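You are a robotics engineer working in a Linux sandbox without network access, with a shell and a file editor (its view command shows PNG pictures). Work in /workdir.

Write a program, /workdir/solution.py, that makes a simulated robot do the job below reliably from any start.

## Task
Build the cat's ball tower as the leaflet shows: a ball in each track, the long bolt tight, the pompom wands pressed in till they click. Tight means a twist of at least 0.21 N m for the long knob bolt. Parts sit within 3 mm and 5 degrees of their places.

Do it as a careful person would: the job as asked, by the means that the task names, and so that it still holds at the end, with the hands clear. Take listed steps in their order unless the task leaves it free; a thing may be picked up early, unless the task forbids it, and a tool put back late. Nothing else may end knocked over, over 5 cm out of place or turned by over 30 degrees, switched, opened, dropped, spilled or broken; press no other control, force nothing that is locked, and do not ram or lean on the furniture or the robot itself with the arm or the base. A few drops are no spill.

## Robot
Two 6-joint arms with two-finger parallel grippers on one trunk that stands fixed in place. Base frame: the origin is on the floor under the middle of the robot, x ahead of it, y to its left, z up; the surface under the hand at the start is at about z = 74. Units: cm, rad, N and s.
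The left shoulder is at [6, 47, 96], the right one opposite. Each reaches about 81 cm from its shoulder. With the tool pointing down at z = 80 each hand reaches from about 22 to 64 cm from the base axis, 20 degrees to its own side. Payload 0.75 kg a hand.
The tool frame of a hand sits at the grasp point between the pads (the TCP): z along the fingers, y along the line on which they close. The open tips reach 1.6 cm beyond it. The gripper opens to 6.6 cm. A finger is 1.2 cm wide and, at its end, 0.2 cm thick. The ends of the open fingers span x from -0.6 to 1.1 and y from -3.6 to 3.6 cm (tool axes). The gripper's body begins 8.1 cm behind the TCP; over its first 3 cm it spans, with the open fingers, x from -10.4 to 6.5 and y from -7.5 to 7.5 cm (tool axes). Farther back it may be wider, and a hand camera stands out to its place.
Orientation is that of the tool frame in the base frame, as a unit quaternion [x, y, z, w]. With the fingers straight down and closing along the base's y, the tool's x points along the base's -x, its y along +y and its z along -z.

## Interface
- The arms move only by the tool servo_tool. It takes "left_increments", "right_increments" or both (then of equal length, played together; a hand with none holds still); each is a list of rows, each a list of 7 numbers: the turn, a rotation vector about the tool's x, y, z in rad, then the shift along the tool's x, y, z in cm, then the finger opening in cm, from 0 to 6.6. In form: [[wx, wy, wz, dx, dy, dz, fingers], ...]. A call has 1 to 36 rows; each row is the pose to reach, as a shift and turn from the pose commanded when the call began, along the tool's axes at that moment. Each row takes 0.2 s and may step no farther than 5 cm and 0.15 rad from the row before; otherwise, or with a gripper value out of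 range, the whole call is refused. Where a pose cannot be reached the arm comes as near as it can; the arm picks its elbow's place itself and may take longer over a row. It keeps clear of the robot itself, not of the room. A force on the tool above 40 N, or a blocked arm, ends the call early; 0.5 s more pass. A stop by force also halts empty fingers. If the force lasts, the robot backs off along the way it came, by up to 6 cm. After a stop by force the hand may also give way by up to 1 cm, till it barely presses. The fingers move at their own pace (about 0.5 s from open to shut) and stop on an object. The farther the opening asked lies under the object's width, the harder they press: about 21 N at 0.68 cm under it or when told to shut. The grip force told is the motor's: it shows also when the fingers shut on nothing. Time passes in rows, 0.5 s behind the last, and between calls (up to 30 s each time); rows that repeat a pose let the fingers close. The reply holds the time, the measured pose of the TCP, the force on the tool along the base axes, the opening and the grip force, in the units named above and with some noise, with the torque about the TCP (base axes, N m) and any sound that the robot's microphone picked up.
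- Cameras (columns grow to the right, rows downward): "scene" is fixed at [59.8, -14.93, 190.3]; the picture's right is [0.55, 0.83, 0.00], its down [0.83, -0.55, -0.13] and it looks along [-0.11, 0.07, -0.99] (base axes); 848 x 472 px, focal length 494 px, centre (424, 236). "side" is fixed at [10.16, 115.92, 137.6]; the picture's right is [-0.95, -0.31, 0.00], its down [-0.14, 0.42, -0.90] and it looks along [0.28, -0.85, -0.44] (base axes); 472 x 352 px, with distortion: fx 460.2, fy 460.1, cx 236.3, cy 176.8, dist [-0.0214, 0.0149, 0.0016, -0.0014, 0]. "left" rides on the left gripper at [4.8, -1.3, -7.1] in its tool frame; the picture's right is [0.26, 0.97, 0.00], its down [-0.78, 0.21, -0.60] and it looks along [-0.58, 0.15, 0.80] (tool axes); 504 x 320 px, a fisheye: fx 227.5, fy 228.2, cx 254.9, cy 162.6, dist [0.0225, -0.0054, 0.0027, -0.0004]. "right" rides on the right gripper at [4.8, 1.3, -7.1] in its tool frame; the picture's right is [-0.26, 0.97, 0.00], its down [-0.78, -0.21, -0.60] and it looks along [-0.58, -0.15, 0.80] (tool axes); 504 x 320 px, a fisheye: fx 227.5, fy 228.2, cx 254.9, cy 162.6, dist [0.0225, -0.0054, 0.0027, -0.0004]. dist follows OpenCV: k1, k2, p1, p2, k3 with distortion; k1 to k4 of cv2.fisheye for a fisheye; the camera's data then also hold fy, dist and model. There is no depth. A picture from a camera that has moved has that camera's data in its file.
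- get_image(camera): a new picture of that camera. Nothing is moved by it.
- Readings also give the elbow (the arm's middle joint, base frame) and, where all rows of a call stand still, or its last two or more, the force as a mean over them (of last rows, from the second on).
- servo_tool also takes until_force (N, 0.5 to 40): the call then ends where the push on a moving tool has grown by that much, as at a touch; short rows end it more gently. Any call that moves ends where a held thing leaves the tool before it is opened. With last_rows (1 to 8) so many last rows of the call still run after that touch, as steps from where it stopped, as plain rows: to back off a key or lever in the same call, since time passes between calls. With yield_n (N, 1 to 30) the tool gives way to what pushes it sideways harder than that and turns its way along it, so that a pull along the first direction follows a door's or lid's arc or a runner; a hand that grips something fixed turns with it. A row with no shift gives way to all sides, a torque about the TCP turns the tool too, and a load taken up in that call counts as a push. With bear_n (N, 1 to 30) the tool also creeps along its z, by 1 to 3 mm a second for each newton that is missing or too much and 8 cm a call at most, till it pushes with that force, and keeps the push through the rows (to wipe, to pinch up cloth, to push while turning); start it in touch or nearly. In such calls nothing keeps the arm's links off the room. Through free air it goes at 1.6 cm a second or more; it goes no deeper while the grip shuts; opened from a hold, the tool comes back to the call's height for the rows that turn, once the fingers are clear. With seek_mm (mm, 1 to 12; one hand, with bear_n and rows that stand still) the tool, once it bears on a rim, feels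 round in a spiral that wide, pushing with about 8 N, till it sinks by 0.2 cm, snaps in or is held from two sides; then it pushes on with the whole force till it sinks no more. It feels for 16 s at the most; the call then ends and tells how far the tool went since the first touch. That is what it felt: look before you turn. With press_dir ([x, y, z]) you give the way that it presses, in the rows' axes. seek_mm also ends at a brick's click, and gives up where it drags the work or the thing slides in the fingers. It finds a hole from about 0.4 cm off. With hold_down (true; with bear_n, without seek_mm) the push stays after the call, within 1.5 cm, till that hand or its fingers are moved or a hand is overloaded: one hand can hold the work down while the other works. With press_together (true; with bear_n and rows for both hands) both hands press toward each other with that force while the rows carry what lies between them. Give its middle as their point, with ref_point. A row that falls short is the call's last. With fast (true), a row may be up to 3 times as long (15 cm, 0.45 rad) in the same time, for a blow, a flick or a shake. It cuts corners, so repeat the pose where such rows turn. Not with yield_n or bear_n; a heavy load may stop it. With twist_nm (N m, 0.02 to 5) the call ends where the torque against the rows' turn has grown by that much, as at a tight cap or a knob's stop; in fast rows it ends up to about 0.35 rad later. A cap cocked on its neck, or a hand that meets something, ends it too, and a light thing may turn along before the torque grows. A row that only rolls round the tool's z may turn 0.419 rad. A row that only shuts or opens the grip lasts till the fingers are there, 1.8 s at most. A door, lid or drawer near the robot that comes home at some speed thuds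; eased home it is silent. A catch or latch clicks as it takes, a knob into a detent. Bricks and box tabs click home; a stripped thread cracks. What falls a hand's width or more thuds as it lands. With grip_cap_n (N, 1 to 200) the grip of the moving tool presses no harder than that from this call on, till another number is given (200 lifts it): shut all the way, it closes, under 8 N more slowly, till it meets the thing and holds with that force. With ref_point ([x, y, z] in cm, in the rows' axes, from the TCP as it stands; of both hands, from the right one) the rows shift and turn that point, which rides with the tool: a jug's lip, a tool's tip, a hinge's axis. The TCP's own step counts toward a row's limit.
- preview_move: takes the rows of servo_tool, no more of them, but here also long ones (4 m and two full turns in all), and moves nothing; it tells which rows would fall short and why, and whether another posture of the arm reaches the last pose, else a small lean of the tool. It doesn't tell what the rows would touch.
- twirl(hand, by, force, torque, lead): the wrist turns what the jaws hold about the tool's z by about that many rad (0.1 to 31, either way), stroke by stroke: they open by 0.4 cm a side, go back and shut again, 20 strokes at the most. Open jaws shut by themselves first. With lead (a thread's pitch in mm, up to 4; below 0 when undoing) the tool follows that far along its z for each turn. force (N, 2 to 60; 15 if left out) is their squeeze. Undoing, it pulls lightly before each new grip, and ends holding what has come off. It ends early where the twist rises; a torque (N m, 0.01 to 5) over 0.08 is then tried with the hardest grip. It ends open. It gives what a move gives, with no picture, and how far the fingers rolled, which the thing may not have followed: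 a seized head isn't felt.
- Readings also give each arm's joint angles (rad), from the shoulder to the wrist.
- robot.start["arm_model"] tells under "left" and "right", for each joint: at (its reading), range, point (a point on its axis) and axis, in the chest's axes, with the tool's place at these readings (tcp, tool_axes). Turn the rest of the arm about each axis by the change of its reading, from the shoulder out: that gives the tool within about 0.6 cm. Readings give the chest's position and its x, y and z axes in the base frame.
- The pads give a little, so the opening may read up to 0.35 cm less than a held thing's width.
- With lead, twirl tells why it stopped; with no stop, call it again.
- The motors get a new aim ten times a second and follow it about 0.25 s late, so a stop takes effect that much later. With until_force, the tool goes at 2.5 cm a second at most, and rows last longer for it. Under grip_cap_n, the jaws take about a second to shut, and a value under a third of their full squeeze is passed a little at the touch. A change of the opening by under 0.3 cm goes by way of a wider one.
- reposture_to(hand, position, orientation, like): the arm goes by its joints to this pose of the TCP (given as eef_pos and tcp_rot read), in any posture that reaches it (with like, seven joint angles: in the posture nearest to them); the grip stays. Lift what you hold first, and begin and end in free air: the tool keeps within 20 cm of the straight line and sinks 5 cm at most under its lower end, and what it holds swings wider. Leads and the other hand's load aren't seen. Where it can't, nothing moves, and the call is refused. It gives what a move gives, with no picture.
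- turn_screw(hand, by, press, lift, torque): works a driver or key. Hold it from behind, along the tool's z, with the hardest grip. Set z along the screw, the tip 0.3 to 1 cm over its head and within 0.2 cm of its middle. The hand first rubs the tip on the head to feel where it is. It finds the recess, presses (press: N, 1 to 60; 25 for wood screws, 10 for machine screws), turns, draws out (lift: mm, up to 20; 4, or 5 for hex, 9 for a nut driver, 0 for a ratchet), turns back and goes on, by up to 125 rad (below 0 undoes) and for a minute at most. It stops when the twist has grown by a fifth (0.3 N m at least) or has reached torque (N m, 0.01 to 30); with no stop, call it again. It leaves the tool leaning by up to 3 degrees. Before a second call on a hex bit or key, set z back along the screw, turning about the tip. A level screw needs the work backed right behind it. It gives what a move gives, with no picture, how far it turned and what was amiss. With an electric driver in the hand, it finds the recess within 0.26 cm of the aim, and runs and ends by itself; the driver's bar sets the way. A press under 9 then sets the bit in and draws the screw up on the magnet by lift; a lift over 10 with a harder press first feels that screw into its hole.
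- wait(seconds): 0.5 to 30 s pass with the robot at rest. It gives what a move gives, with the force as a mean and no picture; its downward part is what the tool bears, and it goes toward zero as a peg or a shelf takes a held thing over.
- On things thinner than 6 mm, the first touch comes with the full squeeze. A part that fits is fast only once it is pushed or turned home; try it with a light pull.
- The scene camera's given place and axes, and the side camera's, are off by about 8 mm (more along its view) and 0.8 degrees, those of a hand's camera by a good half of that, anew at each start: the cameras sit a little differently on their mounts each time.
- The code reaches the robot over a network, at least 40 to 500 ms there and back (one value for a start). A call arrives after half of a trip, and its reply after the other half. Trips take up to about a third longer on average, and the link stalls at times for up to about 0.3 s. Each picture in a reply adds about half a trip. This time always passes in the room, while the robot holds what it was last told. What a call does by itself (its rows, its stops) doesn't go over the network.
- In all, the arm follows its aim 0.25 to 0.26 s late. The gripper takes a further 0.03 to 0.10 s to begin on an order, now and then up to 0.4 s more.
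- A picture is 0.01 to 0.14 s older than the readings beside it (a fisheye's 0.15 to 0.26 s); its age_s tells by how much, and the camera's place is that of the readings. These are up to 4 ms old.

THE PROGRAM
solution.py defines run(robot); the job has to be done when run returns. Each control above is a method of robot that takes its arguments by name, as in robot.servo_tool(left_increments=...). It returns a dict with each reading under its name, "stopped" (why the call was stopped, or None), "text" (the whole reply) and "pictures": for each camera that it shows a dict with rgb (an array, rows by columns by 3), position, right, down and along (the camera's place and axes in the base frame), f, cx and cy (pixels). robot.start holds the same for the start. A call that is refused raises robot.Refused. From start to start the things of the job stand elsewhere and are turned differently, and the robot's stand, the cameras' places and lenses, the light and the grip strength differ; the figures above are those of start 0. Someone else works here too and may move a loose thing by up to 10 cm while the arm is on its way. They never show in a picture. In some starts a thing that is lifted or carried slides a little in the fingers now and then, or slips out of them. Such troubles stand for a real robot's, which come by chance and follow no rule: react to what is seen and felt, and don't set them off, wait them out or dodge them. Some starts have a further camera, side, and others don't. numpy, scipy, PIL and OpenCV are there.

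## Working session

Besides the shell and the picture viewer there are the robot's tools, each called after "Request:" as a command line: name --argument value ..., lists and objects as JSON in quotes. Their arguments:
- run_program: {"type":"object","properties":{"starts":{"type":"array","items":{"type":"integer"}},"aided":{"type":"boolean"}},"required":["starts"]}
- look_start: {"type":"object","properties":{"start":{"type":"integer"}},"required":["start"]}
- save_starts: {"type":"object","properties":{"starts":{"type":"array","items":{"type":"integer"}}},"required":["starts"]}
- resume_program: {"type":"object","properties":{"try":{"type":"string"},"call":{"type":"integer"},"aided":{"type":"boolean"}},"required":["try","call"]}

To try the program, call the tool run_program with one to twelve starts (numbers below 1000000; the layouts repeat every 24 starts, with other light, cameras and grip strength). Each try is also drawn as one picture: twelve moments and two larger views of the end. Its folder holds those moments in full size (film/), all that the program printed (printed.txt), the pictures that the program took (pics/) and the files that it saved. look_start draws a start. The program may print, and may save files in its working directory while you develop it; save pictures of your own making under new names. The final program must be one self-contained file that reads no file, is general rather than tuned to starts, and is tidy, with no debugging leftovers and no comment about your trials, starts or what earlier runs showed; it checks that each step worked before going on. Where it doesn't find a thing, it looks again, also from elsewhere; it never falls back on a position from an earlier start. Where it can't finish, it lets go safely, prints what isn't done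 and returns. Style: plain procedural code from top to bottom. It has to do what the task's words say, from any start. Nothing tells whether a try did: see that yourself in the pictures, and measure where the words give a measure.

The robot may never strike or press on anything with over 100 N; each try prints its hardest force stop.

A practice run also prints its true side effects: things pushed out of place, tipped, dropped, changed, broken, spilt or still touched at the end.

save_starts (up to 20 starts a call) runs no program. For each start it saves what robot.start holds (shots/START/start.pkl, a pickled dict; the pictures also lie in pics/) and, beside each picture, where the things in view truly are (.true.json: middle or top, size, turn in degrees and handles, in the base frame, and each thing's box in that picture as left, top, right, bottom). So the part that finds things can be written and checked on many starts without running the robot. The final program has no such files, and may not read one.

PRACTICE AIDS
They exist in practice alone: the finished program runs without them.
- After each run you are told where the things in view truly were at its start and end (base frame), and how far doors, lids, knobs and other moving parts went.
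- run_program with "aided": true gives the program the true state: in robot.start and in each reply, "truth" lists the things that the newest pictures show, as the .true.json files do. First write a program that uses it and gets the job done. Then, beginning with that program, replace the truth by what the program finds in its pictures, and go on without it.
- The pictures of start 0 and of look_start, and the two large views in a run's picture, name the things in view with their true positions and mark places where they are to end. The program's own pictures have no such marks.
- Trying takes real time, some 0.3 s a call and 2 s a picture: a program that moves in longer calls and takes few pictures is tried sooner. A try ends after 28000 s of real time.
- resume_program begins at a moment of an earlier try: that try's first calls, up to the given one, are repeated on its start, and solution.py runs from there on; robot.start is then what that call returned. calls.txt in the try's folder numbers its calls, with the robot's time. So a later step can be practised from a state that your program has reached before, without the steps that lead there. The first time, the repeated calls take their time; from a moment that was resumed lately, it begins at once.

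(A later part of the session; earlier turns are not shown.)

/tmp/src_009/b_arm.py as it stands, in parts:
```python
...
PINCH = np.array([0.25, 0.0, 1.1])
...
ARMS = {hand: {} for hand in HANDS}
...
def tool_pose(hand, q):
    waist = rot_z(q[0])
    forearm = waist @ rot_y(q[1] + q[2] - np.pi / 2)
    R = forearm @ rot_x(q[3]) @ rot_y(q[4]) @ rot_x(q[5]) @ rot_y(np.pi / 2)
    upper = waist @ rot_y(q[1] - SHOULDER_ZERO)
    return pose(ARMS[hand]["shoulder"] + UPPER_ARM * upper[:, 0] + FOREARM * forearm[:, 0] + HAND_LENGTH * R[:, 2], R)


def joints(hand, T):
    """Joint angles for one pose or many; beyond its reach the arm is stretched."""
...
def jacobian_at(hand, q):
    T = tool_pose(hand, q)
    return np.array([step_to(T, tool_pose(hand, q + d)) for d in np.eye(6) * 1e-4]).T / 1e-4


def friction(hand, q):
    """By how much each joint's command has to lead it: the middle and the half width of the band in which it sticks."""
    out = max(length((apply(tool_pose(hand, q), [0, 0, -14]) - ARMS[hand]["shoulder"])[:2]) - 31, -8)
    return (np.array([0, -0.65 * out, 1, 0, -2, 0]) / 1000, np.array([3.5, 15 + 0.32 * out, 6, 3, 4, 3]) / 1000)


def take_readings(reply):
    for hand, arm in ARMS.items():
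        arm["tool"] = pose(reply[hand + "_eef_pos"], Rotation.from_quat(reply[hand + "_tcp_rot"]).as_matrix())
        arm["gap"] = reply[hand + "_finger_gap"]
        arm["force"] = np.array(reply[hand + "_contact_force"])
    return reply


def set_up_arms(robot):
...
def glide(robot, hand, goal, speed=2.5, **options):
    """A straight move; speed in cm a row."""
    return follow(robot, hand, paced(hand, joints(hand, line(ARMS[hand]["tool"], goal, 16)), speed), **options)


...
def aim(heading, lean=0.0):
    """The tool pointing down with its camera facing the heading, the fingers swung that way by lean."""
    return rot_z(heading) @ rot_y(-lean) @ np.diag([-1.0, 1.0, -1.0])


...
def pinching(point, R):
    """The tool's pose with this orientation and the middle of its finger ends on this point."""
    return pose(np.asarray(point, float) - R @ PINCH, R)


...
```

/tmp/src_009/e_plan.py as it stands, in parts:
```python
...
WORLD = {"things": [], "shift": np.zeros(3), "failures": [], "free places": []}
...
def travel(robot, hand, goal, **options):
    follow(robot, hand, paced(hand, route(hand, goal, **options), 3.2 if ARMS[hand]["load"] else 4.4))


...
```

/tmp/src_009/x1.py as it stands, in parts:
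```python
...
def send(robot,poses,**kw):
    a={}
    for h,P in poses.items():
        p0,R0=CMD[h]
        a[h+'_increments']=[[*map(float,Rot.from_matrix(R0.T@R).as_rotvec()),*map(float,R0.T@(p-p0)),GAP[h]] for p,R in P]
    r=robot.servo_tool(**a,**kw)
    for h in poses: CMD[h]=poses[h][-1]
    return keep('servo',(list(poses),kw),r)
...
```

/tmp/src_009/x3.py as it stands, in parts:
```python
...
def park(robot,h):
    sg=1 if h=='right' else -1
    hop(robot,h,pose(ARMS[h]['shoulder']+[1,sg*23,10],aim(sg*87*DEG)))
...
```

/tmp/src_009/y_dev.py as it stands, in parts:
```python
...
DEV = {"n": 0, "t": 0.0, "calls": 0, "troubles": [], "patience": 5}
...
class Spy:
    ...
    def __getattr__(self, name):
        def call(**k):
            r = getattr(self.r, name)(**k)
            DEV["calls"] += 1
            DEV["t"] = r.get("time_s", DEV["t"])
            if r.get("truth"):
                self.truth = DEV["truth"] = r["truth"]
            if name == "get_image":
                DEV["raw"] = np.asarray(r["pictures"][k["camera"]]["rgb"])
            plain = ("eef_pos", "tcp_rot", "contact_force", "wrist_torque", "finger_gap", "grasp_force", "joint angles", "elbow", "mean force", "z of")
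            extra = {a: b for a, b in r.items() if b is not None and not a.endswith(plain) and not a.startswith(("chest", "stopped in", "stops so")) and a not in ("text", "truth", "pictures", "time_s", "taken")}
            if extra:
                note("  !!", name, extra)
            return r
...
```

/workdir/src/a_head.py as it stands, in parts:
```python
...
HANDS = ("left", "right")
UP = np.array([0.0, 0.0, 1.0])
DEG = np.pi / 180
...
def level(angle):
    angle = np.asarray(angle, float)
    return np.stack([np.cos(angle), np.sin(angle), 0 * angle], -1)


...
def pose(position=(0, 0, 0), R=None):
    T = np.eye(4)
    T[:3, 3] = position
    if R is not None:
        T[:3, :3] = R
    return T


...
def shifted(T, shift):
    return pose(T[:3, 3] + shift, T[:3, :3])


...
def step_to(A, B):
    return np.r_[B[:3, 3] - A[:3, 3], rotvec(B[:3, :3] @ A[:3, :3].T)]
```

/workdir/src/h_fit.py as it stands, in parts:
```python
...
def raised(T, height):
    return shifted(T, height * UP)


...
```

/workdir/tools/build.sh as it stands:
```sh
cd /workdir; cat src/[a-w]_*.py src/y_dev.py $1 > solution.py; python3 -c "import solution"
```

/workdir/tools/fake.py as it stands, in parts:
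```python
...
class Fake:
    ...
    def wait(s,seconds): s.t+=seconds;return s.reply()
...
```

```bash
cd /workdir && grep -v "fit \|look \|route" runs/009_start4/log.txt | cut -c1-200 | sed -n 1,200p
```

```text
[4 7s] survey {'base': [], 'wide': [np.float64(0.77)], 'narrow': [np.float64(0.83)], 'roof': [np.float64(0.87)], 'ball': [np.float64(0.89), np.float64(0.89)], 'wand': [np.float64(0.94), np.float64(0.8
[6 14s] STATE 0
[8 17s] survey {'base': [], 'wide': [np.float64(0.77)], 'narrow': [np.float64(0.83)], 'roof': [np.float64(0.87)], 'ball': [np.float64(0.89), np.float64(0.89)], 'wand': [np.float64(0.94), np.float64(0.
[8 17s] pick post right [ 27.21 -14.08  76.85] 1.09 lean 8.0
[11 27s] trim [ 0.03  0.12  0.   -0.01 -0.02  0.22]
[13 28s] trim [-0.03  0.14 -0.06  0.24 -0.12  0.44]
[15 30s] trim [-0.16  0.06  0.07  0.19  0.38 -0.02]
[16 31s] trim [ 0.04 -0.09  0.09  0.01 -0.25 -0.38]
[17 32s] trim [ 0.03 -0.01  0.07  0.43 -0.28  0.03]
[19 34s] gap post 1.42
[21 36s]   grip [ 0.04 -0.03  0.69] [-0.12  0.   -0.99]
[21 36s] placing 0.33
[23 40s]   grip [ 0.08 -0.01  0.66] [-0.12 -0.01 -0.99]
[23 40s]    part post foot [5.04 0.46 5.24] axis [ 1.24 -8.21] yaw -5.14 F [-11.1  -5.4  -0.7]
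[24 42s] trim [-0.13 -0.13 -0.21 -0.34  0.05 -0.27]
[25 42s]   grip [ 0.07 -0.01  0.65] [-0.12 -0.01 -0.99]
[25 42s]    part post foot [ 2.44 -0.17  0.38] axis [0.97 0.63] yaw -1.5 F [3.1 0.1 3.8]
[25 42s] trim [-0.05  0.17 -0.13  0.69 -0.92  1.49]
[26 43s] trim [ 0.07 -0.05  0.19  0.49 -0.84  0.32]
[27 44s] trim [ 0.09 -0.06  0.23  0.5  -0.74 -0.26]
[28 44s] trim [ 0.19  0.1   0.07  1.13 -1.28 -0.31]
[30 47s]    crept post foot [ 2.3  -0.01 -0.49] axis [1.45 1.05] yaw -0.18 F [-4.2 -2.9  2.8]
[31 47s]   grip [ 0.1  -0.01  0.6 ] [-0.09 -0.   -1.  ]
[31 47s]    part post foot [ 2.38 -0.01 -0.4 ] axis [-0.24  1.3 ] yaw 0.37 F [-4.2 -2.9  2.8]
[31 47s] threaded post 0
[32 49s]    pushed post foot [ 2.49  0.06 -0.48] axis [-0.83  1.  ] yaw 0.14 F [ 5.   3.5 23.4]
[36 53s] seat post [-0.17 -0.03  0.3 ] 2.66 0.96
[36 53s] TROUBLE the post does not sit in its place
[39 58s] survey {'base': [], 'wide': [np.float64(0.79)], 'narrow': [np.float64(0.82)], 'roof': [np.float64(0.87)], 'ball': [np.float64(0.89), np.float64(0.89)], 'wand': [np.float64(0.94), np.float64(0
[39 58s] pick post right [ 50.85 -26.65  78.41] -26.58 lean 20.0
[42 68s] trim [ 0.14  0.03  0.01 -0.23 -0.2   0.03]
[44 69s] trim [ 0.11  0.14  0.13  0.07 -0.18  0.11]
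[46 71s] trim [-0.15  0.02 -0.11  0.02  0.17  0.18]
[47 72s] trim [-0.11 -0.17 -0.08 -0.33 -0.29 -0.08]
[48 72s] trim [-0.26 -0.19 -0.13 -0.31  0.3   0.13]
[49 73s] trim [-0.11 -0.1   0.01 -0.06  0.03 -0.18]
[52 76s] gap post 1.45
[54 78s]   grip [-0.21 -0.02  0.77] [-0.12 -0.01 -0.99]
[54 78s] placing 0.31
[56 82s]   grip [-0.23  0.01  0.8 ] [-0.12 -0.02 -0.99]
[56 82s]    part post foot [ 2.77 -0.36  5.29] axis [ 1.63 -6.34] yaw 30.96 F [ 0.   0.9 -3.6]
[57 84s] trim [-0.13 -0.05  0.05 -0.19  0.04 -0.24]
[58 84s]   grip [-0.25  0.02  0.79] [-0.13 -0.02 -0.99]
[58 84s]    part post foot [ 2.5  -0.21  0.25] axis [0.57 0.56] yaw 39.01 F [ 2.1 -0.2  6.9]
[58 84s] trim [-0.1   0.21  0.    0.57 -0.56  0.98]
[59 85s] trim [-0.1   0.17  0.02  0.5  -0.52  0.25]
[60 86s] trim [ 0.13 -0.06  0.23  0.47 -1.04 -0.06]
[61 87s] trim [ 0.19 -0.02  0.21  0.53 -1.15 -0.31]
[63 89s]    crept post foot [ 2.35  0.03 -0.19] axis [1.08 0.68] yaw 39.68 F [2.  1.2 4.6]
[64 91s]    bore post foot [ 2.28  0.02 -0.6 ] axis [1.07 0.7 ] yaw 39.83 F [-0.9  0.5  9.4]
[65 91s]   grip [-0.31  0.03  0.83] [-0.1 -0.  -1. ]
[65 91s]    part post foot [ 2.46  0.05 -0.64] axis [-1.31  0.8 ] yaw 40.52 F [-0.9  0.5  9.4]
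[65 91s] threaded post 0
[66 93s]    pushed post foot [ 2.4   0.01 -0.74] axis [-1.43  0.88] yaw 40.71 F [ 5.5  3.  22.3]
[70 97s] seat post [-0.17 -0.06  0.39] 3.19 0.96
[70 97s] TROUBLE the post does not sit in its place
[73 102s] survey {'base': [], 'wide': [np.float64(0.78)], 'narrow': [np.float64(0.82)], 'roof': [np.float64(0.87)], 'ball': [np.float64(0.89), np.float64(0.89)], 'wand': [np.float64(0.94), np.float64(
[73 102s] pick post right [ 50.09 -26.63  78.38] -26.75 lean 8.0
[76 111s] trim [-0.07  0.03 -0.27 -0.23 -0.07  0.18]
[78 113s] trim [-0.    0.02  0.04  0.17 -0.09 -0.02]
[80 115s] trim [-0.05 -0.03 -0.06  0.06  0.24  0.08]
[82 117s] gap post 1.45
[84 119s]   grip [0.17 0.06 0.87] [-0.15 -0.   -0.99]
[84 119s] placing 0.27
[86 121s]   grip [0.21 0.08 0.83] [-0.14 -0.   -0.99]
[86 121s]    part post foot [ 2.38 -1.33  4.84] axis [ 1.74 -6.31] yaw -19.67 F [-9.7 -3.9 -0.8]
[87 123s] trim [-0.1  -0.11 -0.09  0.05  0.36 -0.4 ]
[88 123s]   grip [0.22 0.09 0.8 ] [-0.15 -0.01 -0.99]
[88 123s]    part post foot [ 2.43 -0.16  0.46] axis [-0.15  0.41] yaw -10.57 F [-4.1 -3.   2.2]
[88 123s] trim [-0.03  0.16 -0.21  0.41  0.15  0.57]
[89 124s] trim [-0.34 -0.1  -0.22 -0.26  0.95  0.2 ]
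[90 125s] trim [-0.23 -0.18 -0.09 -0.37  0.66 -0.28]
[91 126s] trim [-0.22 -0.19 -0.08 -0.54  0.85 -0.3 ]
[93 128s]    crept post foot [2.49 0.13 0.29] axis [-0.67 -0.41] yaw -10.08 F [ 1.4  1.4 17.7]
[94 130s]    bore post foot [2.59 0.2  0.32] axis [-1.16 -0.78] yaw -10.02 F [ 1.5  1.2 12.4]
[95 130s]   grip [0.18 0.08 0.81] [-0.13 -0.   -0.99]
[95 130s]    part post foot [2.74 0.13 0.31] axis [-2.05 -0.37] yaw -10.45 F [ 1.5  1.2 12.4]
[97 133s] trim [-0.    0.07  0.1  -0.02 -0.18  0.46]
[98 133s]   grip [0.2  0.07 0.8 ] [-0.12  0.01 -0.99]
[98 133s]    part post foot [2.41 0.01 0.43] axis [-0.37 -0.24] yaw -10.04 F [-8.4 -3.6  1.6]
[98 133s] trim [-0.01 -0.01 -0.18 -0.24  0.37  0.04]
[99 134s] trim [ 0.02  0.02  0.01 -0.26  0.2   0.08]
[100 136s]    crept post foot [2.71 0.17 0.14] axis [-0.88 -0.8 ] yaw -9.93 F [-2.8 -0.9  9.8]
[101 138s]    bore post foot [ 2.59  0.13 -0.5 ] axis [-0.91 -0.67] yaw -9.68 F [-1.2  1.3  3.7]
[102 138s]   grip [0.36 0.15 0.59] [-0.14  0.01 -0.99]
[102 138s]    part post foot [ 2.43 -0.01 -0.32] axis [-0.06  0.35] yaw -10.06 F [-1.2  1.3  3.7]
[102 138s] threaded post 1
[103 140s]    pushed post foot [ 2.55  0.06 -0.42] axis [-0.6  -0.16] yaw -10.01 F [ 0.2  1.2 24.5]
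[107 144s] seat post [-0.17 -0.06  0.37] 2.88 0.96
[107 144s] TROUBLE the post does not sit in its place
[110 149s] survey {'base': [], 'wide': [np.float64(0.78)], 'narrow': [np.float64(0.82)], 'roof': [np.float64(0.87)], 'ball': [np.float64(0.89), np.float64(0.89)], 'wand': [np.float64(0.94), np.float64
[110 149s] pick post right [ 49.57 -27.14  78.37] -26.69 lean 8.0
[113 157s] trim [-0.01 -0.11 -0.17 -0.21 -0.1   0.2 ]
[115 159s] trim [-0.04 -0.03  0.05 -0.05 -0.19  0.25]
[117 161s] trim [ 0.   -0.02 -0.02  0.11  0.26 -0.  ]
[119 163s] gap post 1.45
[121 165s]   grip [-0.1  -0.07  0.76] [-0.14 -0.   -0.99]
[121 165s] placing 0.31
[123 167s]   grip [-0.07 -0.08  0.72] [-0.14  0.01 -0.99]
[123 167s]    part post foot [ 2.22 -1.33  4.87] axis [ 1.59 -5.66] yaw -9.85 F [-10.5  -4.4   0.1]
[124 169s] trim [-0.06 -0.07 -0.    0.12  0.1  -0.44]
[125 169s]   grip [-0.1  -0.07  0.72] [-0.14 -0.01 -0.99]
[125 169s]    part post foot [ 2.44 -0.18  0.39] axis [0.26 0.08] yaw -0.67 F [-7.9 -4.1  1.9]
[125 169s] trim [-0.04  0.18 -0.14  0.08 -0.26  0.67]
[126 170s] trim [-0.18 -0.01 -0.12 -0.39  0.05  0.35]
[127 171s] trim [-0.22 -0.15 -0.08 -0.49  0.12 -0.13]
[128 172s] trim [-0.21 -0.16 -0.07 -0.47  0.11 -0.35]
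[130 174s]    crept post foot [2.55 0.17 0.32] axis [-0.15 -0.38] yaw 0.12 F [ 0.3 -0.3 13.3]
[131 176s]    bore post foot [2.65 0.22 0.32] axis [-0.34 -0.55] yaw 0.14 F [-0.2  0.8 13.1]
[132 176s]   grip [-0.14 -0.08  0.76] [-0.16  0.01 -0.99]
[132 176s]    part post foot [2.68 0.1  0.25] axis [0.48 0.69] yaw -0.02 F [-0.2  0.8 13.1]
[134 179s] trim [-0.    0.12  0.04  0.22 -0.13  0.37]
[135 179s]   grip [-0.1  -0.07  0.72] [-0.17  0.   -0.99]
[135 179s]    part post foot [ 2.38 -0.11  0.49] axis [0.87 0.39] yaw -0.77 F [2.5 1.8 4.1]
[135 179s] trim [ 0.02  0.11 -0.24  0.39 -0.86  0.76]
[136 180s] trim [-0.    0.07  0.02  0.02 -0.35  0.18]
[137 181s] trim [ 0.04  0.07  0.08  0.04 -0.47  0.22]
[138 182s] trim [ 0.04  0.01  0.13 -0.17 -0.42 -0.17]
[140 184s]    crept post foot [ 2.28  0.05 -0.45] axis [ 0.78 -0.17] yaw 0.28 F [-3.3 -2.1  3.3]
[141 184s]   grip [-0.09 -0.06  0.71] [-0.15  0.01 -0.99]
[141 184s]    part post foot [ 2.38 -0.05 -0.41] axis [-0.68 -0.05] yaw 0.13 F [-3.3 -2.1  3.3]
[141 184s] threaded post 1
[142 186s]    pushed post foot [ 2.37 -0.04 -0.63] axis [-0.98 -0.21] yaw 0.08 F [-0.4  1.1 21.8]
[146 191s] seat post [-0.12 -0.02  0.33] 2.81 0.94
[146 191s] TROUBLE the post does not sit in its place
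[146 191s] Traceback (most recent call last):
  File "solution.py", line 1857, in run
    keep_state(i);keep_trying(robot,*step);done+=1
                  ~~~~~~~~~~~^^^^^^^^^^^^^
  File "solution.py", line 1768, in keep_trying
    return action(robot, *details)
  File "solution.py", line 1685, in fit_peg
    check_seat(robot, hand, kind, goal)
    ~~~~~~~~~~^^^^^^^^^^^^^^^^^^^^^^^^^
  File "solution.py", line 1668, in check_seat
    raise Trouble(f"the {kind} does not sit in its place")
<run_path>.Trouble: the post does not sit in its place

[146 191s] STATE end
```

```bash
cd /workdir && cat /tmp/t8.py; head -c 1500 runs/009_start4/calls.txt; python3 -c "
import pickle
d=pickle.load(open('shots/0/start.pkl','rb'))
print(d.keys());print(d['arm_model']['right']['range'])"
```

```text
import re,glob,sys,numpy as np
np.set_printoptions(precision=1,suppress=True,linewidth=200)
k=0
for f in sorted(glob.glob('/workdir/runs/%s_*/log.txt'%sys.argv[1])):
    seq=[]
    for l in open(f):
        if '] trim' in l: seq.append(np.array(re.findall(r'-?\d+\.\d*',l.split('trim')[1]),float))
        else:
            if 'crept' in l:
                k+=1
                if k%2: print(f[-14:-8],' '.join('(%.1f %.1f %.1f)'%tuple(s[:3]*10) for s in seq),l.split('crept')[1][:32])
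            seq=[]
1 3.5 s servo_tool
2 7.0 s servo_tool
3 7.0 s get_image
4 7.3 s get_image
5 13.7 s servo_tool
6 13.8 s get_image
7 17.3 s servo_tool
8 17.4 s get_image
9 24.2 s servo_tool
10 24.3 s get_image
11 26.6 s servo_tool
12 26.6 s get_image
13 28.5 s servo_tool
14 28.6 s get_image
15 29.9 s servo_tool
16 30.9 s servo_tool
17 31.7 s servo_tool
18 32.9 s servo_tool
19 34.1 s servo_tool
20 36.1 s servo_tool
21 36.2 s get_image
22 39.5 s servo_tool
23 39.6 s get_image
24 41.9 s servo_tool
25 42.0 s get_image
26 42.9 s servo_tool
27 43.7 s servo_tool
28 44.5 s servo_tool
29 45.3 s servo_tool
30 46.7 s servo_tool
31 46.8 s get_image
32 48.8 s servo_tool
33 49.8 s servo_tool
34 51.0 s servo_tool
35 53.0 s servo_tool
36 53.1 s get_image
37 54.4 s servo_tool
38 58.0 s servo_tool
39 58.1 s get_image
40 65.4 s servo_tool
41 65.5 s get_image
42 67.5 s servo_tool
43 67.6 s get_image
44 69.4 s servo_tool
45 69.5 s get_image
46 70.8 s servo_tool
47 71.6 s servo_tool
48 72.4 s servo_tool
49 73.2 s servo_tool
50 74.0 s servo_tool
51 75.2 s servo_tool
52 76.4 s servo_tool
53 78.4 s servo_tool
54 78.5 s get_image
55 81.6 s servo_tool
56 81.7 s get_image
57 84.1 s servo_tool
58 84.2 s get_image
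59 85.1 s servo_tool
60 85.9 s servo_tool
61 86.7 s servo_tool
62 87.5 s servo_tool
63 88.9 s servo_tool
64 90.7 s servo_tool
65 90.8 s get_image
66 92.7 s servo_tool
67 93.7 s servo_tool
68 94.9 s servo_tool
69 96.9 s servo_tool
70 97.0 s get_image
71 98.3 s servo_tool
72 101.9 s servo_tool
73 102.0 s get_image
dict_keys(['stopped', 'text', 'time_s', 'left_eef_pos', 'left_tcp_rot', 'left_contact_force', 'left_wrist_torque', 'left_finger_gap', 'left_grasp_force', 'left_joint angles', 'left_elbow', 'right_eef_pos', 'right_tcp_rot', 'right_contact_force', 'right_wrist_torque', 'right_finger_gap', 'right_grasp_force', 'right_joint angles', 'right_elbow', 'chest position', 'chest axes', 'pictures', 'arm_model'])
[[-3.05433, 3.05433], [-1.81514, 1.22173], [0.0, 0.0], [0.03491, 3.10669], [-3.05433, 3.05433], [-1.8326, 2.19911], [-3.05433, 3.05433]]
```

```bash
cd /workdir && cat src/x3.py | cut -c1-220 | head -60; ls runs/006_start0 runs/005_start0 runs/004_start0; python3 -c "
import pickle
d=pickle.load(open('shots/0/start.pkl','rb'))
for k in ['left_eef_pos','left_tcp_rot','left_joint angles','left_wrist_torque']: print(d[k])
print({k:v for k,v in d['pictures']['left'].items() if k!='rgb'})"
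```

```text
PINCH=np.array([.25,0,1.1])
def at(p,R): return pose(np.array(p)-R@PINCH,R)
def hop(robot,h,goal):
    a,b=joints(h,ARMS[h]['tool']),joints(h,goal)
    return follow(robot,h,paced(h,np.linspace(a,b,30),4))
def az(h,p): return bearing(np.array(p)-ARMS[h]['shoulder'])
def tpose(n):
    t=true_things(n)[0];return pose([*t['centre'][:2],t['foot_top_z'][1]],rot_z((t['yaw']+90)*DEG))
post=lambda e:outline('post',e)
def pick_post(robot,h,p,lean):
    R=aim(az(h,p),lean);ARMS[h]['opening']=3.6;P=pose(p)
    hop(robot,h,at(p+12*UP,R));glide(robot,h,at(p+5*UP,R))
    cam=look(robot,h);T=search(cam,P,post,1.5,.2);T,q,I=fit(cam,T,post,[2,2,.3,.03,.03,.01]);keep_fit(cam,'post',T,q,P);P=T
    settle(robot,h,at(apply(P,[0,0,.6]),R))
    cam=look(robot,h);T,q,I=fit(cam,P,post,[.5,.5,.3,.03,.03,.01]);keep_fit(cam,'post',T,q,P);P=T
    settle(robot,h,at(apply(P,[0,0,.6]),R))
    G=inverse(ARMS[h]['tool'])@P
    r=fingers(robot,h,0);note('gap',ARMS[h]['gap'],r[h+'_grasp_force'])
    look(robot,h)
    glide(robot,h,shifted(ARMS[h]['tool'],9*UP))
    return G

def park(robot,h):
    sg=1 if h=='right' else -1
    hop(robot,h,pose(ARMS[h]['shoulder']+[1,sg*23,10],aim(sg*87*DEG)))
def photos(robot):
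    for h in HANDS: park(robot,h); note(h,ARMS[h]['tool'])
    robot.get_image(camera='scene');robot.get_image(camera='side')
    h='right'
    def shot(p,da,lean,back,up=0):
        p=np.array(p,float);R=aim(az(h,p)+da*DEG,lean*DEG);g=at(p-back*R[:,2]+up*UP,R)
        hi=shifted(g,(97-g[2,3])*UP);hop(robot,h,hi);glide(robot,h,g,rest=3);look(robot,h);return hi
    w=[40.3,-56.4,77.5]
    for da,lean,back in((0,45,3),(50,45,4),(-30,30,5)):
        hi=shot(w,da,lean,back,1);glide(robot,h,hi)
    for p,da,lean,back in(([50.5,-26.5,75.5],0,0,13),([49,-27,76],30,25,4),([65.4,-32.8,76.5],0,25,3),([65.4,-32.8,76.5],-10,30,6),([65.4,-32.8,76.5],50,35,4),([59,-30,76],0,10,6)):
        hi=shot(p,da,lean,back);glide(robot,h,hi)
    D=tpose('roof');p=D[:3,3]-.7*UP
    for da,lean,back in((0,0,9),(-50,40,9),(0,20,4)):
        hi=shot(p,da,lean,back)
        if back>5: glide(robot,h,hi)
    R=ARMS[h]['tool'][:3,:3];settle(robot,h,at(p,R));look(robot,h);fingers(robot,h,0);note('gap',ARMS[h]['gap']);glide(robot,h,hi);look(robot,h)
    hop(robot,h,at([42,-8,108],aim(45*DEG,20*DEG)));look(robot,h)
    hop(robot,'left',at([30,20,100],aim(-50*DEG,30*DEG)))
    for p,lean in(([36,5,100],75),([36,5,105],60)):
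        hop(robot,'left',at(p,aim(-60*DEG,lean*DEG)));robot.wait(seconds=1);look(robot,'left')
    hop(robot,h,at([42,-8,100],aim(25*DEG,0*DEG)));robot.wait(seconds=1);look(robot,'left');look(robot,h)
    hop(robot,h,at([42,-8,100],aim(-10*DEG,0*DEG)));robot.wait(seconds=1);look(robot,'left');look(robot,h)
def capture(robot):
    h='right';B=tpose('base');lean=20*DEG
    p=sorted([np.array(t['centre']) for t in true_things('post') if t['tilt']==0],key=lambda p:length(p-ARMS[h]['shoulder']))[0]
    G=pick_post(robot,h,p,lean);i=0
    hole=apply(B,hole_places('base')[i]);R=aim(az(h,hole),lean)
    hop(robot,h,at(hole+10*UP,R));cam=look(robot,h);B,q,I=fit_disc(cam,B,'base',2)
    def measure():
        nonlocal G,B
        cam=look(robot,h);tool=ARMS[h]['tool']
        T,q,I=fit(cam,tool@G,post,[.3,.3,.3,.05,.05,.01]);G=inverse(tool)@T
        cover(cam,apply(T,np.vstack([.8*level(np.arange(8)*np.pi/4)+zz*UP for zz in(-1.9,2.4)]+[[0,0,-2.6]])))
        B,q2,I=fit(cam,B,lambda e:outline('base',e,range(i,3)),[1,1,1,.03,.03,.05])
runs/004_start0:
calls.txt
film
film.png
log.pkl
pics
printed.txt
solution.py

runs/005_start0:
calls.txt
film
film.png
fits.pkl
log.txt
looks.pkl
pics
printed.txt
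solution.py

runs/006_start0:
calls.txt
film
film.png
log.txt
looks.pkl
pics
printed.txt
solution.py
[36.42, 20.54, 105.12]
[0.001, 1.0, 0.003, -0.004]
[0.716, 0.155, 0.0, 1.403, 0.002, 1.593, 0.714]
[-0.01, -0.03, -0.01]
{'position': array([ 31.65,  19.26, 112.16]), 'right': array([-0.2546,  0.967 ,  0.0087]), 'down': array([0.7809, 0.2002, 0.5917]), 'along': array([ 0.5705,  0.1574, -0.806 ]), 'f': 227.5, 'cx': 254.9, 'cy': 162.6, 'fy': 228.2, 'dist': array([ 0.0225, -0.0054,  0.0027, -0.0004]), 'model': 'fisheye', 'age_s': 0.177}
```

```bash
cd /workdir && python3 - <<'E'
import re
s=open('src/y_dev.py').read()
s=s.replace('''            plain = (''','''            else:
                with open("moves.pkl", "ab") as f:
                    pickle.dump((DEV["calls"], name, k, {h: ARMS[h].get("command") for h in HANDS}, {a: b for a, b in r.items() if a not in ("pictures", "text")}), f)
            plain = (''')
open('src/y_dev.py','w').write(s)
E
cat > src/x6.py <<'E'

from scipy.optimize import nnls
def inch2(robot, hand, goal, point, play, share, stride, rows):
    arm = ARMS[hand]
    band = share * friction(hand, joints(hand, arm["tool"]))[1]
    play = play * band
    out=[]
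    for _ in range(12):
        q = joints(hand, arm["tool"])
        miss = step_to(arm["tool"] @ pose(point), goal @ pose(point))
        out.append(miss.copy())
        if miss[2] > -0.03: break
        miss[2] = max(miss[2], -stride)
        J = jacobian_at(hand, q)
        J[:3] += np.cross(J[3:].T, arm["tool"][:3, :3] @ point).T
        weight = np.array([30, 30, 12, 15, 15, 40])
        lash = np.r_[band - play, band + play] / np.r_[band, band]
        cost = np.tile([150, 60, 100, 40, 40, 20], 2) * (1 + 1.5 * lash)
        x = nnls(np.vstack([np.hstack([J, -J]) * weight[:, None], np.diag(cost)]), np.r_[miss * weight, np.zeros(12)])[0]
        step = x[:6] - x[6:]
        lead = step + (np.sign(step) * band - play) * (np.abs(step) > 0.0006)
        send(robot, hand, [tool_pose(hand, joints(hand, arm["command"]) + lead)] * rows)
        play = np.clip(play + lead, -band, band)
    return out
def run(robot):
    robot=Spy(robot);set_up_arms(robot)
    rng=np.random.default_rng(int(abs(robot.start['left_eef_pos'][0])*100));res=[]
    WORLD.update(things=[],middle=np.array([50,-10,77.]));park(robot,'left');h='right'
    for k in range(4): robot.wait(seconds=.5)
    for trial in range(18):
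        if trial%6==0:
            az=rng.uniform(20,45)*DEG;p=ARMS[h]['shoulder']+rng.uniform(45,62)*level(az);p[2]=rng.uniform(87,93)
            R=aim(az+rng.uniform(-.5,.5),rng.uniform(20,40)*DEG);travel(robot,h,pinching(p+5*UP,R))
        goal=pinching(p,R)
        glide(robot,h,raised(goal,4));q0=joints(h,ARMS[h]['tool'])
        glide(robot,h,shifted(goal,[*rng.normal(0,.12,2),.7]),1.5)
        play=np.clip((joints(h,ARMS[h]['tool'])-q0)/.003,-1,1)
        share,stride,rows=rng.choice([.4,.7,1.]),rng.choice([.1,.2]),rng.choice([1,2])
        c0=DEV['calls'];o=inch2(robot,h,goal,PINCH+[0,0,3],play,share,stride,rows);res.append((share,stride,rows,c0,o))
        if trial%6==0:
            send(robot,h,[ARMS[h]['command']]);send(robot,h,[ARMS[h]['command']]);take_readings(robot.wait(seconds=2))
    pickle.dump(res,open('res.pkl','wb'))
E
sh tools/build.sh src/x6.py && OMP_NUM_THREADS=1 python3 tools/fake.py 3
```

```text
3 sim 191s pics 0 calls 143 cpu 1s
```

Request:
run_program --starts '[0,1,3,4,6,10]'

```text
start 0: the program ran to its end; ended at 163 s after 140 calls; force stops 0; side effects: none; picture: runs/010_start0/film.png
truly, at the start (base frame, cm): ball tower base middle [52.5, -6.0, 75.4], turned -90.0 degrees; wide ball track middle [56.5, 27.8, 75.9], turned -90.0 degrees; narrow ball track middle [58.8, -41.2, 75.9], turned -89.0 degrees; tower roof middle [38.9, -29.2, 76.7], turned -2.0 degrees; tower post middle [42.4, 43.0, 76.4], turned 97.0 degrees; tower post middle [32.3, 15.6, 76.4], turned -65.0 degrees; tower post middle [31.3, 20.0, 76.4], turned -11.0 degrees; tower post middle [38.5, 31.9, 77.3], turned 90.0 degrees; tower post middle [36.1, -10.0, 76.4], turned -161.0 degrees; tower post middle [37.4, 43.6, 76.4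], turned -148.0 degrees; tower post middle [30.8, 32.0, 76.4], turned 21.0 degrees; tower post middle [39.0, 15.4, 77.3], turned -95.0 degrees; tower post middle [56.2, 15.5, 77.3], turned 101.0 degrees; cat ball middle [44.1, 9.7, 76.7], turned -35.0 degrees; cat ball middle [33.5, -3.8, 75.8], turned 175.0 degrees; cat ball middle [51.5, 11.4, 76.7], turned -94.0 degrees
truly, at the end (base frame, cm): ball tower base middle [52.5, -6.0, 75.4], turned -90.0 degrees; wide ball track middle [56.5, 27.8, 75.9], turned -90.0 degrees; narrow ball track middle [58.8, -41.2, 75.9], turned -89.0 degrees; tower roof middle [38.9, -29.2, 76.7], turned -2.0 degrees; tower post middle [42.4, 43.0, 76.4], turned 97.0 degrees; tower post middle [32.3, 15.6, 76.4], turned -65.0 degrees; tower post middle [31.3, 20.0, 76.4], turned -11.0 degrees; tower post middle [38.5, 31.9, 77.3], turned 90.0 degrees; tower post middle [36.1, -10.0, 76.4], turned -161.0 degrees; tower post middle [37.4, 43.6, 76.4], turned -148.0 degrees; tower post middle [30.8, 32.0, 76.4], turned 21.0 degrees; tower post middle [39.0, 15.4, 77.3], turned -95.0 degrees; tower post middle [56.2, 15.5, 77.3], turned 101.0 degrees; cat ball middle [44.1, 9.7, 76.7], turned -35.0 degrees; cat ball middle [33.5, -3.8, 75.8], turned 175.0 degrees; cat ball middle [51.5, 11.4, 76.7], turned -94.0 degrees

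start 1: the program ran to its end; ended at 190 s after 143 calls; force stops 0; side effects: none; picture: runs/010_start1/film.png
truly, at the start (base frame, cm): ball tower base middle [52.5, -1.0, 75.4], turned -90.0 degrees; wide ball track middle [55.8, 31.8, 75.9], turned 0.0 degrees; narrow ball track middle [56.4, -36.5, 75.9], turned -94.0 degrees; tower roof middle [40.8, -22.9, 76.7], turned -94.0 degrees; tower post middle [32.1, 23.6, 76.4], turned -24.0 degrees; tower post middle [52.6, 47.4, 76.4], turned 177.0 degrees; tower post middle [34.6, 16.6, 77.3], turned -135.0 degrees; tower post middle [36.5, 22.8, 77.3], turned 147.0 degrees; tower post middle [33.0, -10.4, 76.4], turned 60.0 degrees; tower post middle [41.5, 19.2, 77.3], turned 13.0 degrees; tower post middle [55.3, 18.9, 77.3], turned -23.0 degrees; tower post middle [30.6, 35.3, 76.4], turned 23.0 degrees; tower post middle [32.4, 8.2, 76.4], turned 89.0 degrees; cat ball middle [63.5, 17.3, 76.9], turned 90.0 degrees; cat ball middle [44.2, 14.6, 76.7], turned -179.0 degrees; cat ball middle [35.0, 3.4, 75.8], turned 158.0 degrees
truly, at the end (base frame, cm): ball tower base middle [52.5, -1.0, 75.4], turned -90.0 degrees; wide ball track middle [55.8, 31.8, 75.9], turned 0.0 degrees; narrow ball track middle [56.4, -36.5, 75.9], turned -94.0 degrees; tower roof middle [40.8, -22.9, 76.7], turned -94.0 degrees; tower post middle [32.1, 23.6, 76.4], turned -24.0 degrees; tower post middle [52.6, 47.4, 76.4], turned 177.0 degrees; tower post middle [34.6, 16.6, 77.3], turned -135.0 degrees; tower post middle [36.5, 22.8, 77.3], turned 147.0 degrees; tower post middle [33.0, -10.4, 76.4], turned 60.0 degrees; tower post middle [41.5, 19.2, 77.3], turned 13.0 degrees; tower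 post middle [55.3, 18.9, 77.3], turned -23.0 degrees; tower post middle [30.6, 35.3, 76.4], turned 23.0 degrees; tower post middle [32.4, 8.2, 76.4], turned 89.0 degrees; cat ball middle [63.5, 17.3, 76.9], turned 90.0 degrees; cat ball middle [44.2, 14.6, 76.7], turned -179.0 degrees; cat ball middle [35.0, 3.4, 75.8], turned 158.0 degrees

start 3: the program ran to its end; ended at 153 s after 116 calls; force stops 0; side effects: none; picture: runs/010_start3/film.png
truly, at the start (base frame, cm): ball tower base middle [52.5, -21.0, 75.4], turned -90.0 degrees; wide ball track middle [56.5, 12.8, 75.9], turned -90.0 degrees; narrow ball track middle [57.5, -61.5, 75.9], turned 91.0 degrees; tower roof middle [41.5, -43.8, 76.7], turned -90.0 degrees; tower post middle [40.6, 30.5, 76.4], turned -175.0 degrees; tower post middle [39.9, 14.8, 77.3], turned -17.0 degrees; tower post middle [30.8, 9.8, 76.4], turned -100.0 degrees; tower post middle [36.8, -11.3, 76.4], turned 134.0 degrees; tower post middle [33.8, 3.3, 75.7], turned -78.0 degrees; tower post middle [46.2, 25.6, 76.4], turned -73.0 degrees; tower post middle [35.8, 29.6, 76.4], turned 129.0 degrees; tower post middle [32.4, -7.4, 76.4], turned 61.0 degrees; tower post middle [37.0, -18.5, 76.4], turned 167.0 degrees; cat ball middle [66.9, -4.4, 76.7], turned 154.0 degrees; cat ball middle [50.3, -4.7, 76.7], turned 164.0 degrees; cat ball middle [38.0, -1.9, 76.7], turned -70.0 degrees
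truly, at the end (base frame, cm): ball tower base middle [52.5, -21.0, 75.4], turned -90.0 degrees; wide ball track middle [56.5, 12.8, 75.9], turned -90.0 degrees; narrow ball track middle [57.5, -61.5, 75.9], turned 91.0 degrees; tower roof middle [41.5, -43.8, 76.7], turned -90.0 degrees; tower post middle [40.6, 30.5, 76.4], turned -175.0 degrees; tower post middle [39.9, 14.8, 77.3], turned -17.0 degrees; tower post middle [30.8, 9.8, 76.4], turned -100.0 degrees; tower post middle [36.8, -11.3, 76.4], turned 134.0 degrees; tower post middle [33.8, 3.3, 75.7], turned -78.0 degrees; tower post middle [46.2, 25.6, 76.4], turned -73.0 degrees; tower post middle [35.8, 29.6, 76.4], turned 129.0 degrees; tower post middle [32.4, -7.4, 76.4], turned 61.0 degrees; tower post middle [37.0, -18.5, 76.4], turned 167.0 degrees; cat ball middle [66.9, -4.4, 76.7], turned 154.0 degrees; cat ball middle [50.3, -4.7, 76.7], turned 164.0 degrees; cat ball middle [38.0, -1.9, 76.7], turned -70.0 degrees

start 4: the program ran to its end; ended at 162 s after 137 calls; force stops 0; side effects: none; picture: runs/010_start4/film.png
truly, at the start (base frame, cm): ball tower base middle [46.3, -26.7, 75.4], turned -88.0 degrees; wide ball track middle [51.5, 7.8, 75.9], turned -90.0 degrees; narrow ball track middle [53.0, -61.3, 75.9], turned -90.0 degrees; tower roof middle [36.5, -48.8, 76.7], turned -90.0 degrees; tower post middle [29.0, 25.8, 76.4], turned -11.0 degrees; tower post middle [26.1, -13.9, 76.4], turned 144.0 degrees; tower post middle [26.6, -5.7, 76.4], turned 50.0 degrees; tower post middle [25.6, -0.4, 76.4], turned -86.0 degrees; tower post middle [61.3, -15.3, 76.4], turned 91.0 degrees; tower post middle [33.4, 14.2, 77.3], turned -38.0 degrees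; tower post middle [30.0, -20.6, 76.4], turned -32.0 degrees; tower post middle [37.7, 24.4, 76.4], turned -162.0 degrees; tower post middle [26.0, -24.2, 76.4], turned 137.0 degrees; cat ball middle [40.9, -11.1, 76.7], turned -93.0 degrees; cat ball middle [40.1, 3.5, 76.7], turned 143.0 degrees; cat ball middle [42.8, -5.0, 76.7], turned 9.0 degrees
truly, at the end (base frame, cm): ball tower base middle [46.3, -26.7, 75.4], turned -88.0 degrees; wide ball track middle [51.5, 7.8, 75.9], turned -90.0 degrees; narrow ball track middle [53.0, -61.3, 75.9], turned -90.0 degrees; tower roof middle [36.5, -48.8, 76.7], turned -90.0 degrees; tower post middle [29.0, 25.8, 76.4], turned -11.0 degrees; tower post middle [26.1, -13.9, 76.4], turned 144.0 degrees; tower post middle [26.6, -5.7, 76.4], turned 50.0 degrees; tower post middle [25.6, -0.4, 76.4], turned -86.0 degrees; tower post middle [61.3, -15.3, 76.4], turned 91.0 degrees; tower post middle [33.4, 14.2, 77.3], turned -38.0 degrees; tower post middle [30.0, -20.6, 76.4], turned -32.0 degrees; tower post middle [37.7, 24.4, 76.4], turned -162.0 degrees; tower post middle [26.0, -24.2, 76.4], turned 137.0 degrees; cat ball middle [40.9, -11.1, 76.7], turned -93.0 degrees; cat ball middle [40.1, 3.5, 76.7], turned 143.0 degrees; cat ball middle [42.8, -5.0, 76.7], turned 9.0 degrees

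start 6: the program ran to its end; ended at 165 s after 125 calls; force stops 0; side effects: none; picture: runs/010_start6/film.png
truly, at the start (base frame, cm): ball tower base middle [52.1, -20.5, 75.4], turned -94.0 degrees; wide ball track middle [56.5, 12.8, 75.9], turned -90.0 degrees; narrow ball track middle [58.0, -56.3, 75.9], turned -90.0 degrees; tower roof middle [41.5, -43.8, 76.7], turned -90.0 degrees; tower post middle [41.7, 27.1, 74.8], turned 173.0 degrees; tower post middle [36.6, -4.1, 77.3], turned 132.0 degrees; tower post middle [30.7, 8.6, 74.8], turned 102.0 degrees; tower post middle [33.0, -18.3, 76.4], turned 79.0 degrees; tower post middle [40.6, 30.3, 76.4], turned -154.0 degrees; tower post middle [38.9, 9.4, 77.3], turned 59.0 degrees; tower post middle [33.3, 31.4, 76.4], turned 74.0 degrees; tower post middle [30.5, 23.2, 76.4], turned 133.0 degrees; tower post middle [53.6, -3.6, 77.3], turned -2.0 degrees; cat ball middle [61.1, -2.3, 76.7], turned 127.0 degrees; cat ball middle [35.7, -12.0, 75.8], turned -4.0 degrees; cat ball middle [43.5, -2.3, 76.7], turned -45.0 degrees
truly, at the end (base frame, cm): ball tower base middle [52.1, -20.5, 75.4], turned -94.0 degrees; wide ball track middle [56.5, 12.8, 75.9], turned -90.0 degrees; narrow ball track middle [58.0, -56.3, 75.9], turned -90.0 degrees; tower roof middle [41.5, -43.8, 76.7], turned -90.0 degrees; tower post middle [41.7, 27.1, 74.8], turned 173.0 degrees; tower post middle [36.6, -4.1, 77.3], turned 132.0 degrees; tower post middle [30.7, 8.6, 74.8], turned 102.0 degrees; tower post middle [33.0, -18.3, 76.4], turned 79.0 degrees; tower post middle [40.6, 30.3, 76.4], turned -154.0 degrees; tower post middle [38.9, 9.4, 77.3], turned 59.0 degrees; tower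 post middle [33.3, 31.4, 76.4], turned 74.0 degrees; tower post middle [30.5, 23.2, 76.4], turned 133.0 degrees; tower post middle [53.6, -3.6, 77.3], turned -2.0 degrees; cat ball middle [61.1, -2.3, 76.7], turned 127.0 degrees; cat ball middle [35.7, -12.0, 75.8], turned -4.0 degrees; cat ball middle [43.5, -2.3, 76.7], turned -45.0 degrees

start 10: the program ran to its end; ended at 187 s after 137 calls; force stops 0; side effects: none; picture: runs/010_start10/film.png
truly, at the start (base frame, cm): ball tower base middle [47.5, -26.0, 75.4], turned -90.0 degrees; wide ball track middle [51.5, 7.8, 75.9], turned -90.0 degrees; narrow ball track middle [51.9, -61.5, 75.9], turned -90.0 degrees; tower roof middle [35.5, -48.9, 76.7], turned -90.0 degrees; tower post middle [27.6, 11.8, 76.4], turned 80.0 degrees; tower post middle [32.3, 22.8, 76.4], turned -96.0 degrees; tower post middle [32.5, -21.9, 76.4], turned 162.0 degrees; tower post middle [33.9, 5.1, 77.3], turned 120.0 degrees; tower post middle [29.2, -14.9, 76.4], turned 138.0 degrees; tower post middle [28.3, 25.7, 76.4], turned -109.0 degrees; tower post middle [36.1, 22.9, 76.4], turned 40.0 degrees; tower post middle [36.1, -6.1, 77.3], turned -48.0 degrees; tower post middle [26.5, 3.9, 76.4], turned -153.0 degrees; cat ball middle [56.6, -6.0, 76.7], turned -134.0 degrees; cat ball middle [51.0, -7.7, 76.9], turned 90.0 degrees; cat ball middle [43.5, -7.7, 76.9], turned 90.0 degrees
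truly, at the end (base frame, cm): ball tower base middle [47.5, -26.0, 75.4], turned -90.0 degrees; wide ball track middle [51.5, 7.8, 75.9], turned -90.0 degrees; narrow ball track middle [51.9, -61.5, 75.9], turned -90.0 degrees; tower roof middle [35.5, -48.9, 76.7], turned -90.0 degrees; tower post middle [27.6, 11.8, 76.4], turned 80.0 degrees; tower post middle [32.3, 22.8, 76.4], turned -96.0 degrees; tower post middle [32.5, -21.9, 76.4], turned 162.0 degrees; tower post middle [33.9, 5.1, 77.3], turned 120.0 degrees; tower post middle [29.2, -14.9, 76.4], turned 138.0 degrees; tower post middle [28.3, 25.7, 76.4], turned -109.0 degrees; tower post middle [36.1, 22.9, 76.4], turned 40.0 degrees; tower post middle [36.1, -6.1, 77.3], turned -48.0 degrees; tower post middle [26.5, 3.9, 76.4], turned -153.0 degrees; cat ball middle [56.6, -6.0, 76.7], turned -134.0 degrees; cat ball middle [51.0, -7.7, 76.9], turned 90.0 degrees; cat ball middle [43.5, -7.7, 76.9], turned 90.0 degrees
```

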